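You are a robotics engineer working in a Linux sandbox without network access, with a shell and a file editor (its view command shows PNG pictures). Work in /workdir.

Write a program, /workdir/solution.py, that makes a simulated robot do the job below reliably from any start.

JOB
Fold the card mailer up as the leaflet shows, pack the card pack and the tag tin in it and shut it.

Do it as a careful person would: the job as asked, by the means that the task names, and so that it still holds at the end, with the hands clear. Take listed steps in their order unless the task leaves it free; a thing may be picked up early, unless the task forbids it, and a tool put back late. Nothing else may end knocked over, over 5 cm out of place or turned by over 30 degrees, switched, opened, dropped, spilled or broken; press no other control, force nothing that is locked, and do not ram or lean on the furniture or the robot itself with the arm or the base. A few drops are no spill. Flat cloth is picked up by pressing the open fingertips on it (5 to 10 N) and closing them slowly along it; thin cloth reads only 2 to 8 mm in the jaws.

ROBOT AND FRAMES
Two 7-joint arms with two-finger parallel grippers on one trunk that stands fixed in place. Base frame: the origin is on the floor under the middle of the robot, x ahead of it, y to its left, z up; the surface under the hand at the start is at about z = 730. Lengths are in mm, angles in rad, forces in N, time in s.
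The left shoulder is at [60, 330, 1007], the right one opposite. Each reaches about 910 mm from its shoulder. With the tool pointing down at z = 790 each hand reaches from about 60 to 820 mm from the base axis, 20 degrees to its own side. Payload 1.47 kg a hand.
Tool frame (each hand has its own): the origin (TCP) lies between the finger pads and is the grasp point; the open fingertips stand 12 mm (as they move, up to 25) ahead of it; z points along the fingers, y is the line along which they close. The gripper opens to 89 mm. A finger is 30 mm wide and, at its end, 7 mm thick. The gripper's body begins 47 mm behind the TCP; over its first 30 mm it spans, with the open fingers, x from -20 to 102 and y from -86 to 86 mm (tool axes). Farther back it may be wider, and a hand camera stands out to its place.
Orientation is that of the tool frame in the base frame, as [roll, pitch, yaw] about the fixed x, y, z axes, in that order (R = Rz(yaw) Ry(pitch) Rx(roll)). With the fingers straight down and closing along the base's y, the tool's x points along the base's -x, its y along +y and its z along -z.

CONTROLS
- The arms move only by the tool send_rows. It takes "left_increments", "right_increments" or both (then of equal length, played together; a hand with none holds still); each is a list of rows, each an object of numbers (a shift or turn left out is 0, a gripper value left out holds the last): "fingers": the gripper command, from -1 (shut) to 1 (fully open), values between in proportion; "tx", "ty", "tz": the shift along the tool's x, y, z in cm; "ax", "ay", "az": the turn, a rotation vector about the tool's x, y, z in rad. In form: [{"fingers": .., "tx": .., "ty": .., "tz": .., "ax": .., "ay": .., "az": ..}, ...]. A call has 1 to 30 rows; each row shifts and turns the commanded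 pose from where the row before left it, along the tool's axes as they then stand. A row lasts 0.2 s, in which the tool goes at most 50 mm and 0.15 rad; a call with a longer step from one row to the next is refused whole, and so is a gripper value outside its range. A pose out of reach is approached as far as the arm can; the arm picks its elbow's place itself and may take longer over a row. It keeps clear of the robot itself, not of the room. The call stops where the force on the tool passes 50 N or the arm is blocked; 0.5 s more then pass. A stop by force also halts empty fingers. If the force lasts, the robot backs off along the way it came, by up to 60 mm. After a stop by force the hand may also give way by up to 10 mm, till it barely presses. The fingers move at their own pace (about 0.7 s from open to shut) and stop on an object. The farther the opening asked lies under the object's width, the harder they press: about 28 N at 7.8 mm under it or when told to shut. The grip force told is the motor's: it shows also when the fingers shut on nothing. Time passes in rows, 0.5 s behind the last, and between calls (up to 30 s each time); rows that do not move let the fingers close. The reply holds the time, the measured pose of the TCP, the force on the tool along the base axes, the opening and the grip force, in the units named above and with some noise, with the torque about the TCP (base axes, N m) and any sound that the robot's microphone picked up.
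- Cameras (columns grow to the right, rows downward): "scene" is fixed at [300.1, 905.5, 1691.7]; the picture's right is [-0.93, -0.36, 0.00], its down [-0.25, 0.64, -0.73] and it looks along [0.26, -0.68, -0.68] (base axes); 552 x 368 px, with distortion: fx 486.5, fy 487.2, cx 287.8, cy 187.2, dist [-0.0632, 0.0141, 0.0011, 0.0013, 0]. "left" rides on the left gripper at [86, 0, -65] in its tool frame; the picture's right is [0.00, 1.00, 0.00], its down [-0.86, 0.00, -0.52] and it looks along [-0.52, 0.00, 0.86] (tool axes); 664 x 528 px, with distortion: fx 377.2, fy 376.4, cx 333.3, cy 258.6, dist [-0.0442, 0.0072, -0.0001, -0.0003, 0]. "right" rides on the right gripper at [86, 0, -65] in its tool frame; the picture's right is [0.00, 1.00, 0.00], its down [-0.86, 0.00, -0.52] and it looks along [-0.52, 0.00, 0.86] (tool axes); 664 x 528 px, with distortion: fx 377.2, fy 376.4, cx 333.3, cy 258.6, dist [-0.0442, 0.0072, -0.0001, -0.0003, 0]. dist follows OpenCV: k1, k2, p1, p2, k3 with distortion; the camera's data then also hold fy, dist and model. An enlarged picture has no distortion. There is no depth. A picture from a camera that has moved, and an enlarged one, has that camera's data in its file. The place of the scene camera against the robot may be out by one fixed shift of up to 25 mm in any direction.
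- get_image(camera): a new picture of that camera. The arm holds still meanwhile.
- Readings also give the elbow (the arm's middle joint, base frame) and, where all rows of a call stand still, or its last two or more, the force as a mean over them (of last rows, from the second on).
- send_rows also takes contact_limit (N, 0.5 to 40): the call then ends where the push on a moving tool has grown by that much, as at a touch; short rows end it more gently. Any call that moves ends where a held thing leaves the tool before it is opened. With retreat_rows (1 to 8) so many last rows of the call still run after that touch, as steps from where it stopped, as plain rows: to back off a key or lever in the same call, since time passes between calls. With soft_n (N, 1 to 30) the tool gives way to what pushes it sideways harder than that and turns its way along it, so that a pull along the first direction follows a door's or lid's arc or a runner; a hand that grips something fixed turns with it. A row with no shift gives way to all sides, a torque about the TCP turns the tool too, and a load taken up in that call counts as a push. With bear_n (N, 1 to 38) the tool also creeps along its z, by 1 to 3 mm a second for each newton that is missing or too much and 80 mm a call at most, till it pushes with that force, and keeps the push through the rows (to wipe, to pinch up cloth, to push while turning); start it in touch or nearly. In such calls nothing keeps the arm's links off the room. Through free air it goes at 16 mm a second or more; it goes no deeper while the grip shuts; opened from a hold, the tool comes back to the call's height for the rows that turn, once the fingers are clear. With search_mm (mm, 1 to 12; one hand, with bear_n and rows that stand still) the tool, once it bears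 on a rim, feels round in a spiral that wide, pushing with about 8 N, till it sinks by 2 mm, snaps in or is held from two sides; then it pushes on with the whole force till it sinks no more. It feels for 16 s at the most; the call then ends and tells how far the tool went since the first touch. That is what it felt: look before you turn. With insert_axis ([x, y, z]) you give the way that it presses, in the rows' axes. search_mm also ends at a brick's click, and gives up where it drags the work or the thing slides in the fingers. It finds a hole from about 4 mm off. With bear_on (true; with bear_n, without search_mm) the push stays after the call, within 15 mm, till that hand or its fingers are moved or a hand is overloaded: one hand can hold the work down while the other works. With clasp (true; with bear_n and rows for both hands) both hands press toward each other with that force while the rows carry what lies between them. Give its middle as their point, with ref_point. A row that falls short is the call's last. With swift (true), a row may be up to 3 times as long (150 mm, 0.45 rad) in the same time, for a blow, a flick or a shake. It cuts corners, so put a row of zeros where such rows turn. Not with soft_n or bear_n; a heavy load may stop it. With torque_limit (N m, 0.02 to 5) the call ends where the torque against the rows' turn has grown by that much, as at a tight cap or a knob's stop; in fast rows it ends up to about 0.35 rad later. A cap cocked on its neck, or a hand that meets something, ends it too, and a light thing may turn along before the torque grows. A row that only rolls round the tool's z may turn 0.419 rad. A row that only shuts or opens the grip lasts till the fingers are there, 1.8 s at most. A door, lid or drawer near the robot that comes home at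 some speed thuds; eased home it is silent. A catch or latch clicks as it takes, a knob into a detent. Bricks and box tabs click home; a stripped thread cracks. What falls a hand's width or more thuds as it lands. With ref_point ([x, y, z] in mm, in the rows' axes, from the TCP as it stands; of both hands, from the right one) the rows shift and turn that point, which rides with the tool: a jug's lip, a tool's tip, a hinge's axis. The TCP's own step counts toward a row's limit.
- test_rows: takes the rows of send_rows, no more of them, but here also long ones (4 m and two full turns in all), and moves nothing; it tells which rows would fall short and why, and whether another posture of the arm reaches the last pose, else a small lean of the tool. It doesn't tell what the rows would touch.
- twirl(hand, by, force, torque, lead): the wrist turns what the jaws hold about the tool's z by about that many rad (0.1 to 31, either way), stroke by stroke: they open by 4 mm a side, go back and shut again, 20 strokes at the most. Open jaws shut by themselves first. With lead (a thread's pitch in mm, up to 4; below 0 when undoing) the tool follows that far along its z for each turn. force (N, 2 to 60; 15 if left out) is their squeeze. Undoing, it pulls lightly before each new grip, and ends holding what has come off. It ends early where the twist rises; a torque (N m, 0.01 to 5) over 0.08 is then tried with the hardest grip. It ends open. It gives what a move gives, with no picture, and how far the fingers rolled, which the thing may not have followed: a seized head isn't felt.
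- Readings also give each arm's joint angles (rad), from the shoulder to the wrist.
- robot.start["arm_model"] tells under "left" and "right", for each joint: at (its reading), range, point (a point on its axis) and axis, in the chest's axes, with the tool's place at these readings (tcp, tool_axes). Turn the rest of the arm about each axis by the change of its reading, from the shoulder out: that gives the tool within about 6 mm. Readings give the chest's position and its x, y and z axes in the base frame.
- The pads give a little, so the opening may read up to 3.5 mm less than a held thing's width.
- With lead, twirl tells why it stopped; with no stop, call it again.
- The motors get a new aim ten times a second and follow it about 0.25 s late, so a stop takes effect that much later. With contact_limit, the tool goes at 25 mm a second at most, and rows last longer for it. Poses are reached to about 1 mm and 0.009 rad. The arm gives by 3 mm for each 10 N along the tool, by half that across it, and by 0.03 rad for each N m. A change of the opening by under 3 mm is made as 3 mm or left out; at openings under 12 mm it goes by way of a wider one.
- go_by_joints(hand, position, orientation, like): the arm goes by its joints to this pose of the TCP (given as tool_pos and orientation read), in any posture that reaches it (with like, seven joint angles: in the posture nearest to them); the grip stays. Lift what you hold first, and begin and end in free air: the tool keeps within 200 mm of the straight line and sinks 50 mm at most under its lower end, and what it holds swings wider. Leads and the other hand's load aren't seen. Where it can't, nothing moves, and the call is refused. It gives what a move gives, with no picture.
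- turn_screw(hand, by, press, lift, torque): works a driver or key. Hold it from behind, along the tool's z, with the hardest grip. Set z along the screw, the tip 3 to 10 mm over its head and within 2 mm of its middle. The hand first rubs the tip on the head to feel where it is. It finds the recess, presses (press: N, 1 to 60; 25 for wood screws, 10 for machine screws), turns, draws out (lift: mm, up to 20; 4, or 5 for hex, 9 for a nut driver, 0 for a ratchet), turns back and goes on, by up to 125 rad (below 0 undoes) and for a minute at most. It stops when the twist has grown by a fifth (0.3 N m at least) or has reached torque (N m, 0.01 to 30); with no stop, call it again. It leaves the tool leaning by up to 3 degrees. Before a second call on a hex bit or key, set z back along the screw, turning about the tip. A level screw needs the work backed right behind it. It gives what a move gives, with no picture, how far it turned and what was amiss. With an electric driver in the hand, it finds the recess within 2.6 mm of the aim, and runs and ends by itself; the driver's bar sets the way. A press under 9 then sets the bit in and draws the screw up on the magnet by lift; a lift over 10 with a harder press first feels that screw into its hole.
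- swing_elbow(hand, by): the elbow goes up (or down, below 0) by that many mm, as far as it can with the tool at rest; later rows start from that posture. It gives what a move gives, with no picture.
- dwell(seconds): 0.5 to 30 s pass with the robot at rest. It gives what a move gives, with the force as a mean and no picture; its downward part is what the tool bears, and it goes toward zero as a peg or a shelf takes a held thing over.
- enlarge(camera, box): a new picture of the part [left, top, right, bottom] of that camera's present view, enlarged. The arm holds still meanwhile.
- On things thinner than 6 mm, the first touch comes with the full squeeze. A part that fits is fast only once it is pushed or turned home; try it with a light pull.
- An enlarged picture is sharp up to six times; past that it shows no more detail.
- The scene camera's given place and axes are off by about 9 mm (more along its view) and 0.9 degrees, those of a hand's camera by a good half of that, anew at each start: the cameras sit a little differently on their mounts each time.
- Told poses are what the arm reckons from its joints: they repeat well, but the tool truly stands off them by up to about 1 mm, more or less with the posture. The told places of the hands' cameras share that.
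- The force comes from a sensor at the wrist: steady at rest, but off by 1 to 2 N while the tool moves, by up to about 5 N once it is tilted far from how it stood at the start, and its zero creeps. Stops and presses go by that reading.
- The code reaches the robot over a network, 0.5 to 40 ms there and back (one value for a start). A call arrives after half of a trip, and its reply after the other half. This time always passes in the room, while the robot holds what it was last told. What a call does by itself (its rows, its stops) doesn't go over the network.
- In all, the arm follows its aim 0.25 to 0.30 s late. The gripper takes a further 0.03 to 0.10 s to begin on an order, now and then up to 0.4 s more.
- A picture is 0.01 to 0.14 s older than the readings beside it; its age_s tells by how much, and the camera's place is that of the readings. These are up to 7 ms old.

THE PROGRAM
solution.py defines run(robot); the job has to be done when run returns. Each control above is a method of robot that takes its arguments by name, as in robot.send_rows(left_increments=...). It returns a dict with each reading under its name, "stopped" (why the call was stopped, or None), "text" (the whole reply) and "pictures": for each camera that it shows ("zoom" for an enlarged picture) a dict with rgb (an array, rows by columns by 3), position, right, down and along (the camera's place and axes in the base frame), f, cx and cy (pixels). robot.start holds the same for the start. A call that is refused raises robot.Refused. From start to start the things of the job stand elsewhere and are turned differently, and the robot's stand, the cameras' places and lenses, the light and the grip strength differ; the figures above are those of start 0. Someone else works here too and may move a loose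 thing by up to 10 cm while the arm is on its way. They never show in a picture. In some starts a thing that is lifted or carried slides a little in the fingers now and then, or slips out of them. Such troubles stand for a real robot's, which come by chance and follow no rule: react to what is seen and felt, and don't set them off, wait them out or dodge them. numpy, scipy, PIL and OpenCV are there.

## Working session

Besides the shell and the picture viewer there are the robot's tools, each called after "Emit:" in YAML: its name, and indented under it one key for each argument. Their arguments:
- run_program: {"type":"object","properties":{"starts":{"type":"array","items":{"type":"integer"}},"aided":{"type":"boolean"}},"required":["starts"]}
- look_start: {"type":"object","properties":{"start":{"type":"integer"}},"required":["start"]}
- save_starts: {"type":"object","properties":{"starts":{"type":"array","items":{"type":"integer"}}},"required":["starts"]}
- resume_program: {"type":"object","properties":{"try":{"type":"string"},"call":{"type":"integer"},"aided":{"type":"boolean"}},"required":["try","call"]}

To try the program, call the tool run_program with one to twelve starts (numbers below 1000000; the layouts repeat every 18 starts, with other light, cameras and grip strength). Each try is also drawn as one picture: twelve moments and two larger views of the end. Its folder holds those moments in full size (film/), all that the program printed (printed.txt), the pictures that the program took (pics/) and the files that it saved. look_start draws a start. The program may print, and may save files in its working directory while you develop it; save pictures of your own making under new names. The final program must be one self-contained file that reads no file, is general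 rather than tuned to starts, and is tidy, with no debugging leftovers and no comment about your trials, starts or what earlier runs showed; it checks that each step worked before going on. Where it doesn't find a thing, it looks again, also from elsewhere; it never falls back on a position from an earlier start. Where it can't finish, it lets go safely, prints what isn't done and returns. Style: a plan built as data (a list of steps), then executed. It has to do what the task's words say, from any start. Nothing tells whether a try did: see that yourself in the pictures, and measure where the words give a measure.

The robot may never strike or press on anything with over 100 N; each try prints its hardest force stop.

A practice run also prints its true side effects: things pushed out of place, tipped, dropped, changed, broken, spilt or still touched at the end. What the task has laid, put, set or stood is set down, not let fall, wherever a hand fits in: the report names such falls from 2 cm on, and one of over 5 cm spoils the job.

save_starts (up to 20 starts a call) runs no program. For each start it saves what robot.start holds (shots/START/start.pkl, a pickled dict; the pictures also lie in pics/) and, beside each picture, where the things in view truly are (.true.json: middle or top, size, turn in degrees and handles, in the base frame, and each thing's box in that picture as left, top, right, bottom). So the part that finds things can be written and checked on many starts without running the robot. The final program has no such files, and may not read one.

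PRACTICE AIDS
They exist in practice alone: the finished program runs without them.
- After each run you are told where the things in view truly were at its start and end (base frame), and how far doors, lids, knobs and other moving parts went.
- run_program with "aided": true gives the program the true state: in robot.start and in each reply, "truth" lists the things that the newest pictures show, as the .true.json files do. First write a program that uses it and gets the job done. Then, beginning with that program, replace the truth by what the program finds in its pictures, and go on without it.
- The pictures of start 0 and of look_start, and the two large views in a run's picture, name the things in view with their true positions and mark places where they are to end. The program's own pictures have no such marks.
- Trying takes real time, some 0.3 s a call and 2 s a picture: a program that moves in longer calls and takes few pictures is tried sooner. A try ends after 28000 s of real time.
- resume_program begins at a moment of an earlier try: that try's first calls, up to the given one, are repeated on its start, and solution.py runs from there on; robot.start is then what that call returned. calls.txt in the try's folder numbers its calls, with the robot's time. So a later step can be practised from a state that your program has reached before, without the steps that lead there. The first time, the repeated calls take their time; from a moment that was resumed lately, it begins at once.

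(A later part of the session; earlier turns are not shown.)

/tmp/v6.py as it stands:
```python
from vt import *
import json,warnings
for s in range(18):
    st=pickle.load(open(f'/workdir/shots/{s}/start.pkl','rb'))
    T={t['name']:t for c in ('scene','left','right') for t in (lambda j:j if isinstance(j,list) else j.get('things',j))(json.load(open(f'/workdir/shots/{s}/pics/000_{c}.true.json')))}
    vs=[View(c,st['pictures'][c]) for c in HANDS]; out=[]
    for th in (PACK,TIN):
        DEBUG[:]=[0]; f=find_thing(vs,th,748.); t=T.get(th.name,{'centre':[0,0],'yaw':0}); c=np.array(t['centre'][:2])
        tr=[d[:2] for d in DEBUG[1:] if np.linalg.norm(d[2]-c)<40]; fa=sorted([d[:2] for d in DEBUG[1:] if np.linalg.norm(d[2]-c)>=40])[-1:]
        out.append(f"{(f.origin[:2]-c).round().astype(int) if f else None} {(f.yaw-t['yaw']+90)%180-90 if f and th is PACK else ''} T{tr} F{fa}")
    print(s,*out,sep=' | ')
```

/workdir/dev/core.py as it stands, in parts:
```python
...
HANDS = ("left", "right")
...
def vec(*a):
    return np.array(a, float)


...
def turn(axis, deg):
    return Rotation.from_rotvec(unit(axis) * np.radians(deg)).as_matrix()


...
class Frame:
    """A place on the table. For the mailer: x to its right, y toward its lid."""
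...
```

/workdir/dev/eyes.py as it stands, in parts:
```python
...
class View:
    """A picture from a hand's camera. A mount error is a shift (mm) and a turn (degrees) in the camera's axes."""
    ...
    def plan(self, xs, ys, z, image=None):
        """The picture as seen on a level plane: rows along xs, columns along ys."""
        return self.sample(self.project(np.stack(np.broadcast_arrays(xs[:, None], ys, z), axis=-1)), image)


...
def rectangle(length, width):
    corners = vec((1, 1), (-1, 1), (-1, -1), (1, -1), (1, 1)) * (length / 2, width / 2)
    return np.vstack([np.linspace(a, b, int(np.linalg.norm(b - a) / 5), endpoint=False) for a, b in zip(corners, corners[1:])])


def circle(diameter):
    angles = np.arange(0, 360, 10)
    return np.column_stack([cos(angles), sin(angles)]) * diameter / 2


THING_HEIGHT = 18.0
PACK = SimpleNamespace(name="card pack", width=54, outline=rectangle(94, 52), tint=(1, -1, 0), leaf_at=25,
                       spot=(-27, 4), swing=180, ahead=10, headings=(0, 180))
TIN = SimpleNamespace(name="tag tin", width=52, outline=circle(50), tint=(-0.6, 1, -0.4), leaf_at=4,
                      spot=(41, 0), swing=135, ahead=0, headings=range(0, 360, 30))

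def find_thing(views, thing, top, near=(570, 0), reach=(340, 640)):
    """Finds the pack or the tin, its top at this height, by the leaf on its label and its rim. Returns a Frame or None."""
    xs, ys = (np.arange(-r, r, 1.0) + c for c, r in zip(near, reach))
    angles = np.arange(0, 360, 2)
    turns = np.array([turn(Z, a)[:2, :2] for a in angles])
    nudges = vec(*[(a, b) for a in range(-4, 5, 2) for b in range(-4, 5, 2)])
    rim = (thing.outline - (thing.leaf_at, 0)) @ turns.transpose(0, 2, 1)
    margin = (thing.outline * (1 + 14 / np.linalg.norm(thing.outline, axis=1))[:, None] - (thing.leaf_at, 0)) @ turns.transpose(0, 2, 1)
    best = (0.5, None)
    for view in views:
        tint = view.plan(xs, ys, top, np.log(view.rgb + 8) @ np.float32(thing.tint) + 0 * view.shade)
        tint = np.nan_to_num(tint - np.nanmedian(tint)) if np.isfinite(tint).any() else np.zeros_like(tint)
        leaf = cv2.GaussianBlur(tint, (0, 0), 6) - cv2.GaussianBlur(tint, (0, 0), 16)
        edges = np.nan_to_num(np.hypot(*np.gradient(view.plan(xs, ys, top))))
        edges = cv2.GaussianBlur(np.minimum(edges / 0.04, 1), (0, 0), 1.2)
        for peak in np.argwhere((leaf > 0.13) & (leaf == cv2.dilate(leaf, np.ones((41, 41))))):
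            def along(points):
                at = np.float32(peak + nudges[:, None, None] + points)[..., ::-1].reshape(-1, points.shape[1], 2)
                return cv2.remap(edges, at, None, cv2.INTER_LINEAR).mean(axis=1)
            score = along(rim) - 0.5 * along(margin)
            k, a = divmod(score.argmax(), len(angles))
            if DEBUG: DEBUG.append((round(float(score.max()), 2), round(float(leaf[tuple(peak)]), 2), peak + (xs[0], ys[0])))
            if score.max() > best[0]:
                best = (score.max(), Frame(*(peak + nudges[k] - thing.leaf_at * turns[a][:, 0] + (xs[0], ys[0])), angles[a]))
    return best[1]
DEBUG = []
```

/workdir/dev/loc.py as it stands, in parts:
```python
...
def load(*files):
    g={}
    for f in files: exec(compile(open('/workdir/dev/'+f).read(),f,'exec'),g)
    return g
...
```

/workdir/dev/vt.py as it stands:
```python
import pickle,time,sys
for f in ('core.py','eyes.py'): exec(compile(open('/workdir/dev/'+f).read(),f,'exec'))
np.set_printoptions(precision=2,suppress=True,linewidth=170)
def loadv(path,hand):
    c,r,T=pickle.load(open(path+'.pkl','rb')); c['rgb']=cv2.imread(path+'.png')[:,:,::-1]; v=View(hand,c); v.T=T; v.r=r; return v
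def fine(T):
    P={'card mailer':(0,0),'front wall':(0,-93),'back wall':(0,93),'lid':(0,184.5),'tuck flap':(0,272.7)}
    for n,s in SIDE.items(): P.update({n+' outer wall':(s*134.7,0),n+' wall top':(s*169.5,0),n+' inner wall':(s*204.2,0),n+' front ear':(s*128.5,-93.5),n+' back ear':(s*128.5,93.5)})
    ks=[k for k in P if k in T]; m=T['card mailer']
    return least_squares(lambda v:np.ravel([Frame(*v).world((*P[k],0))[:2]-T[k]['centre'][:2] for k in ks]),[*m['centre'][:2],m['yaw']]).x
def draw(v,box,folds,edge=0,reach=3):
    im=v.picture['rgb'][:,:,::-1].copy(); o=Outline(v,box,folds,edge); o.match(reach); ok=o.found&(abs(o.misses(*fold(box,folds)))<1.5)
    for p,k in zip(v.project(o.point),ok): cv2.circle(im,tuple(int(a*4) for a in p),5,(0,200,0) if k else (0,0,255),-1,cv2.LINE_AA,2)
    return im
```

View /tmp/a.png

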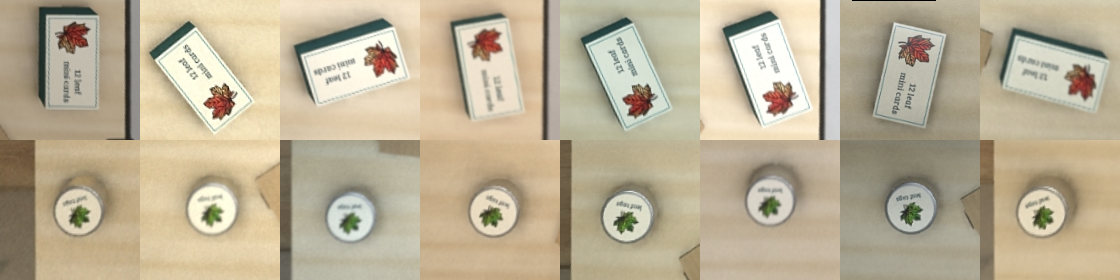

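```bash
cd /workdir; python3 - <<'E'
s=open('dev/eyes.py').read()
s=s.replace('tint=(1, -1, 0), leaf_at=25','colour=0, leaf_at=25').replace('tint=(-0.6, 1, -0.4), leaf_at=4','colour=1, leaf_at=4')
s=s.replace('''        tint = view.plan(xs, ys, top, np.log(view.rgb + 8) @ np.float32(thing.tint) + 0 * view.shade)
        tint = np.nan_to_num(tint - np.nanmedian(tint)) if np.isfinite(tint).any() else np.zeros_like(tint)
''','''        colours = np.log(view.rgb + 8) - np.log(np.median(view.rgb[np.isfinite(view.shade)], axis=0) + 8)
        tint = colours[..., thing.colour] - np.delete(colours, thing.colour, axis=2).max(axis=2)
        tint = np.nan_to_num(view.plan(xs, ys, top, np.float32(np.maximum(tint, 0) + 0 * view.shade)))
''').replace('leaf > 0.13','leaf > 0.05')
open('dev/eyes.py','w').write(s)
E
time dev/r /tmp/v6.py
```

```text
0 | [-8  0] -2.0 T[(0.61, 0.37)] F[(0.39, 0.26)] | [ 1 10]  T[(0.72, 0.15)] F[(0.64, 0.18)]
1 | [-7 -9] 0.0 T[(0.61, 0.44)] F[(0.4, 0.26)] | [-7  0]  T[(0.72, 0.14)] F[(0.6, 0.18)]
2 | [10 -7] -1.0 T[(0.66, 0.42)] F[(0.46, 0.21)] | [-2  2]  T[(0.79, 0.13)] F[(0.55, 0.15)]
3 | [-6  5] -1.0 T[(0.58, 0.44)] F[(0.33, 0.07)] | [5 0]  T[(0.77, 0.12)] F[]
4 | [-2  4] 1.0 T[(0.65, 0.43)] F[(0.44, 0.18)] | [-11   6]  T[(0.71, 0.12)] F[(0.51, 0.14)]
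5 | None  T[] F[(0.38, 0.11)] | [-5  7]  T[(0.81, 0.15)] F[(0.55, 0.13)]
6 | [-3 -4] -2.0 T[(0.63, 0.41)] F[(0.45, 0.18)] | [1 5]  T[(0.76, 0.14)] F[(0.44, 0.13)]
7 | [-2 -3] -1.0 T[(0.78, 0.42)] F[(0.41, 0.08)] | [ 2 -1]  T[(0.77, 0.15)] F[(0.45, 0.12)]
8 | [ 6 -4] -1.0 T[(0.7, 0.48)] F[(0.4, 0.25)] | [ 6 -2]  T[(0.76, 0.16)] F[(0.58, 0.14)]
9 | [ 3 -2] -1.0 T[(0.59, 0.27)] F[(0.44, 0.24)] | [-12  -1]  T[(0.71, 0.14)] F[(0.68, 0.18)]
10 | [-6 -6] -1.0 T[(0.72, 0.42)] F[(0.24, 0.13)] | [-3  5]  T[(0.76, 0.15)] F[]
11 | None  T[(0.27, 0.19)] F[(0.47, 0.29)] | [-5  9]  T[(0.69, 0.16)] F[(0.62, 0.14)]
12 | None  T[] F[(0.46, 0.3)] | [-3 -3]  T[(0.71, 0.15)] F[(0.66, 0.13)]
13 | [ 4 -1] 1.0 T[(0.71, 0.26)] F[(0.38, 0.19)] | [-3  1]  T[(0.81, 0.15)] F[(0.31, 0.11)]
14 | [1 5] -3.0 T[(0.57, 0.3)] F[(0.28, 0.12)] | [2 1]  T[(0.72, 0.15)] F[(0.65, 0.18)]
15 | [-2 -5] 2.0 T[(0.67, 0.52)] F[(0.39, 0.29)] | [-45 820]  T[(0.41, 0.1)] F[(0.63, 0.15)]
16 | [ 2 -3] -4.0 T[(0.6, 0.39)] F[(0.4, 0.29)] | [-76 794]  T[] F[(0.61, 0.13)]
17 | [2 4] -3.0 T[(0.59, 0.4)] F[(0.35, 0.26)] | [  4 -10]  T[(0.69, 0.15)] F[(0.62, 0.17)]
real	0m12.105s
user	0m11.222s
sys	0m1.433s
```

```bash
cd /workdir; cat > /tmp/v8.py <<'E'
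from vt import *
import json
ims=[]
for s in (0,1,8,9,12,14,15,17):
    st=pickle.load(open(f'/workdir/shots/{s}/start.pkl','rb'))
    T={t['name']:t for c in ('scene','left','right') for t in (lambda j:j if isinstance(j,list) else j.get('things',j))(json.load(open(f'/workdir/shots/{s}/pics/000_{c}.true.json')))}
    c=np.array(T['tag tin']['centre'][:2]); best=[]
    for h in HANDS:
        v=View(h,st['pictures'][h]); DEBUG[:]=[0]; find_thing([v],TIN,748.)
        best+=[(d,v) for d in DEBUG[1:] if np.linalg.norm(d[2]-c)>40]
    d,v=max(best,key=lambda b:b[0][0]); print(s,d)
    ims.append(np.nan_to_num(v.plan(np.arange(-70,70,1.)+d[2][0],np.arange(-70,70,1.)+d[2][1],748.,v.rgb))[:,:,::-1].astype(np.uint8))
cv2.imwrite('/tmp/a.png',np.hstack(ims))
E
dev/r /tmp/v8.py
```

```text
0 (0.64, 0.18, array([577., 501.]))
1 (0.6, 0.18, array([577., 487.]))
8 (0.58, 0.14, array([495., 446.]))
9 (0.68, 0.18, array([590., 550.]))
12 (0.66, 0.13, array([577., 455.]))
14 (0.65, 0.18, array([588., 560.]))
15 (0.63, 0.15, array([584., 548.]))
17 (0.62, 0.17, array([541., 509.]))
```

View /tmp/a.png

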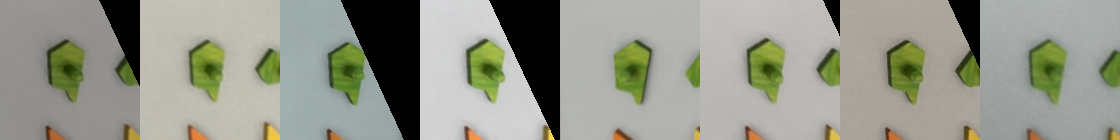

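```bash
cd /workdir; python3 - <<'E'
s=open('dev/eyes.py').read()
i=s.index('def find_thing')
s=s[:i]+'''def find_thing(views, thing, top, near=(570, 0), reach=(340, 640)):
    """Finds the pack or the tin, its top at this height: a leaf inside a plain border inside a rim. A Frame or None."""
    xs, ys = (np.arange(-r, r, 1.0) + c for c, r in zip(near, reach))
    angles = np.arange(0, 360, 2)
    turns = np.array([turn(Z, a)[:2, :2] for a in angles])
    nudges = vec(*[(a, b) for a in range(-4, 5, 2) for b in range(-4, 5, 2)])
    border, rim, margin = ((thing.outline(grow) - (thing.leaf_at, 0)) @ turns.transpose(0, 2, 1) for grow in (-6, -1, 12))
    best = (0.5, None)
    for view in views:
        colours = np.log(view.rgb + 8) - np.log(np.median(view.rgb[np.isfinite(view.shade)], axis=0) + 8)
        tint = colours[..., thing.colour] - np.delete(colours, thing.colour, axis=2).max(axis=2)
        tint = np.nan_to_num(view.plan(xs, ys, top, np.float32(np.maximum(tint, 0) + 0 * view.shade)))
        leaf = cv2.GaussianBlur(tint, (0, 0), 6) - cv2.GaussianBlur(tint, (0, 0), 16)
        edges = np.nan_to_num(np.hypot(*np.gradient(view.plan(xs, ys, top))))
        edges = cv2.GaussianBlur(np.minimum(edges / 0.04, 1), (0, 0), 1.2)
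        for peak in np.argwhere((leaf > 0.06) & (leaf == cv2.dilate(leaf, np.ones((41, 41))))):
            def along(image, points):
                at = np.float32(peak + nudges[:, None, None] + points)[..., ::-1].reshape(-1, points.shape[1], 2)
                return cv2.remap(image, at, None, cv2.INTER_LINEAR).mean(axis=1)
            score = along(edges, rim) - 0.5 * along(edges, margin) - 0.6 * along(tint, border) / leaf[tuple(peak)]
            k, a = divmod(score.argmax(), len(angles))
            if DEBUG: DEBUG.append((round(float(score.max()), 2), round(float(leaf[tuple(peak)]), 2), peak + (xs[0], ys[0])))
            if score.max() > best[0]:
                best = (score.max(), Frame(*(peak + nudges[k] - thing.leaf_at * turns[a][:, 0] + (xs[0], ys[0])), angles[a]))
    return best[1]
DEBUG = []
'''
s=s.replace('outline=rectangle(94, 52)','outline=lambda grow: rectangle(96 + 2 * grow, 54 + 2 * grow)').replace('outline=circle(50)','outline=lambda grow: circle(52 + 2 * grow)')
open('dev/eyes.py','w').write(s)
E
time dev/r /tmp/v6.py
```

```text
0 | [-8  0] -2.0 T[(0.63, 0.37)] F[(0.16, 0.28)] | [2 8]  T[(0.71, 0.15)] F[(0.09, 0.18)]
1 | [-7 -9] 0.0 T[(0.63, 0.44)] F[(0.23, 0.06)] | [-8 -1]  T[(0.7, 0.14)] F[(0.13, 0.17)]
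2 | [10 -5] -1.0 T[(0.68, 0.42)] F[(0.19, 0.25)] | [-2  2]  T[(0.77, 0.13)] F[(-0.0, 0.15)]
3 | [-6  5] -1.0 T[(0.61, 0.44)] F[(0.17, 0.26)] | [5 0]  T[(0.75, 0.12)] F[]
4 | [-2  4] 1.0 T[(0.66, 0.43)] F[(0.17, 0.09)] | [-11   6]  T[(0.71, 0.12)] F[(0.06, 0.14)]
5 | None  T[] F[(0.13, 0.27)] | [-5  7]  T[(0.8, 0.15)] F[(0.11, 0.13)]
6 | [-3 -4] -2.0 T[(0.65, 0.41)] F[(0.17, 0.25)] | [0 3]  T[(0.75, 0.14)] F[(0.16, 0.17)]
7 | [-2 -3] -1.0 T[(0.79, 0.42)] F[(0.19, 0.29)] | [ 2 -1]  T[(0.76, 0.15)] F[(0.07, 0.12)]
8 | [ 6 -4] -1.0 T[(0.71, 0.48)] F[(0.19, 0.26)] | [ 6 -2]  T[(0.73, 0.16)] F[(0.02, 0.14)]
9 | [ 3 -2] -1.0 T[(0.6, 0.27)] F[(0.21, 0.24)] | [-12  -1]  T[(0.69, 0.14)] F[(0.02, 0.18)]
10 | [-6 -6] -1.0 T[(0.74, 0.42)] F[(0.1, 0.13)] | [-2  6]  T[(0.74, 0.15)] F[]
11 | None  T[(0.25, 0.19)] F[(0.18, 0.17)] | [-5  9]  T[(0.67, 0.16)] F[(0.09, 0.14)]
12 | None  T[] F[(0.12, 0.17)] | [-3 -3]  T[(0.71, 0.15)] F[(0.05, 0.13)]
13 | [ 4 -1] 1.0 T[(0.75, 0.26)] F[(0.23, 0.33)] | [-3  1]  T[(0.79, 0.15)] F[(0.25, 0.11)]
14 | [1 5] -3.0 T[(0.58, 0.3)] F[(0.23, 0.12)] | [2 1]  T[(0.7, 0.15)] F[(0.16, 0.17)]
15 | [-1 -5] -2.0 T[(0.68, 0.52)] F[(0.11, 0.29)] | None  T[(0.4, 0.1)] F[(0.1, 0.18)]
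16 | [ 2 -3] -4.0 T[(0.62, 0.39)] F[(0.15, 0.29)] | None  T[] F[(0.13, 0.14)]
17 | [2 4] -3.0 T[(0.6, 0.4)] F[(0.28, 0.22)] | [  4 -10]  T[(0.7, 0.15)] F[(0.07, 0.17)]
real	0m12.728s
user	0m11.814s
sys	0m1.568s
```

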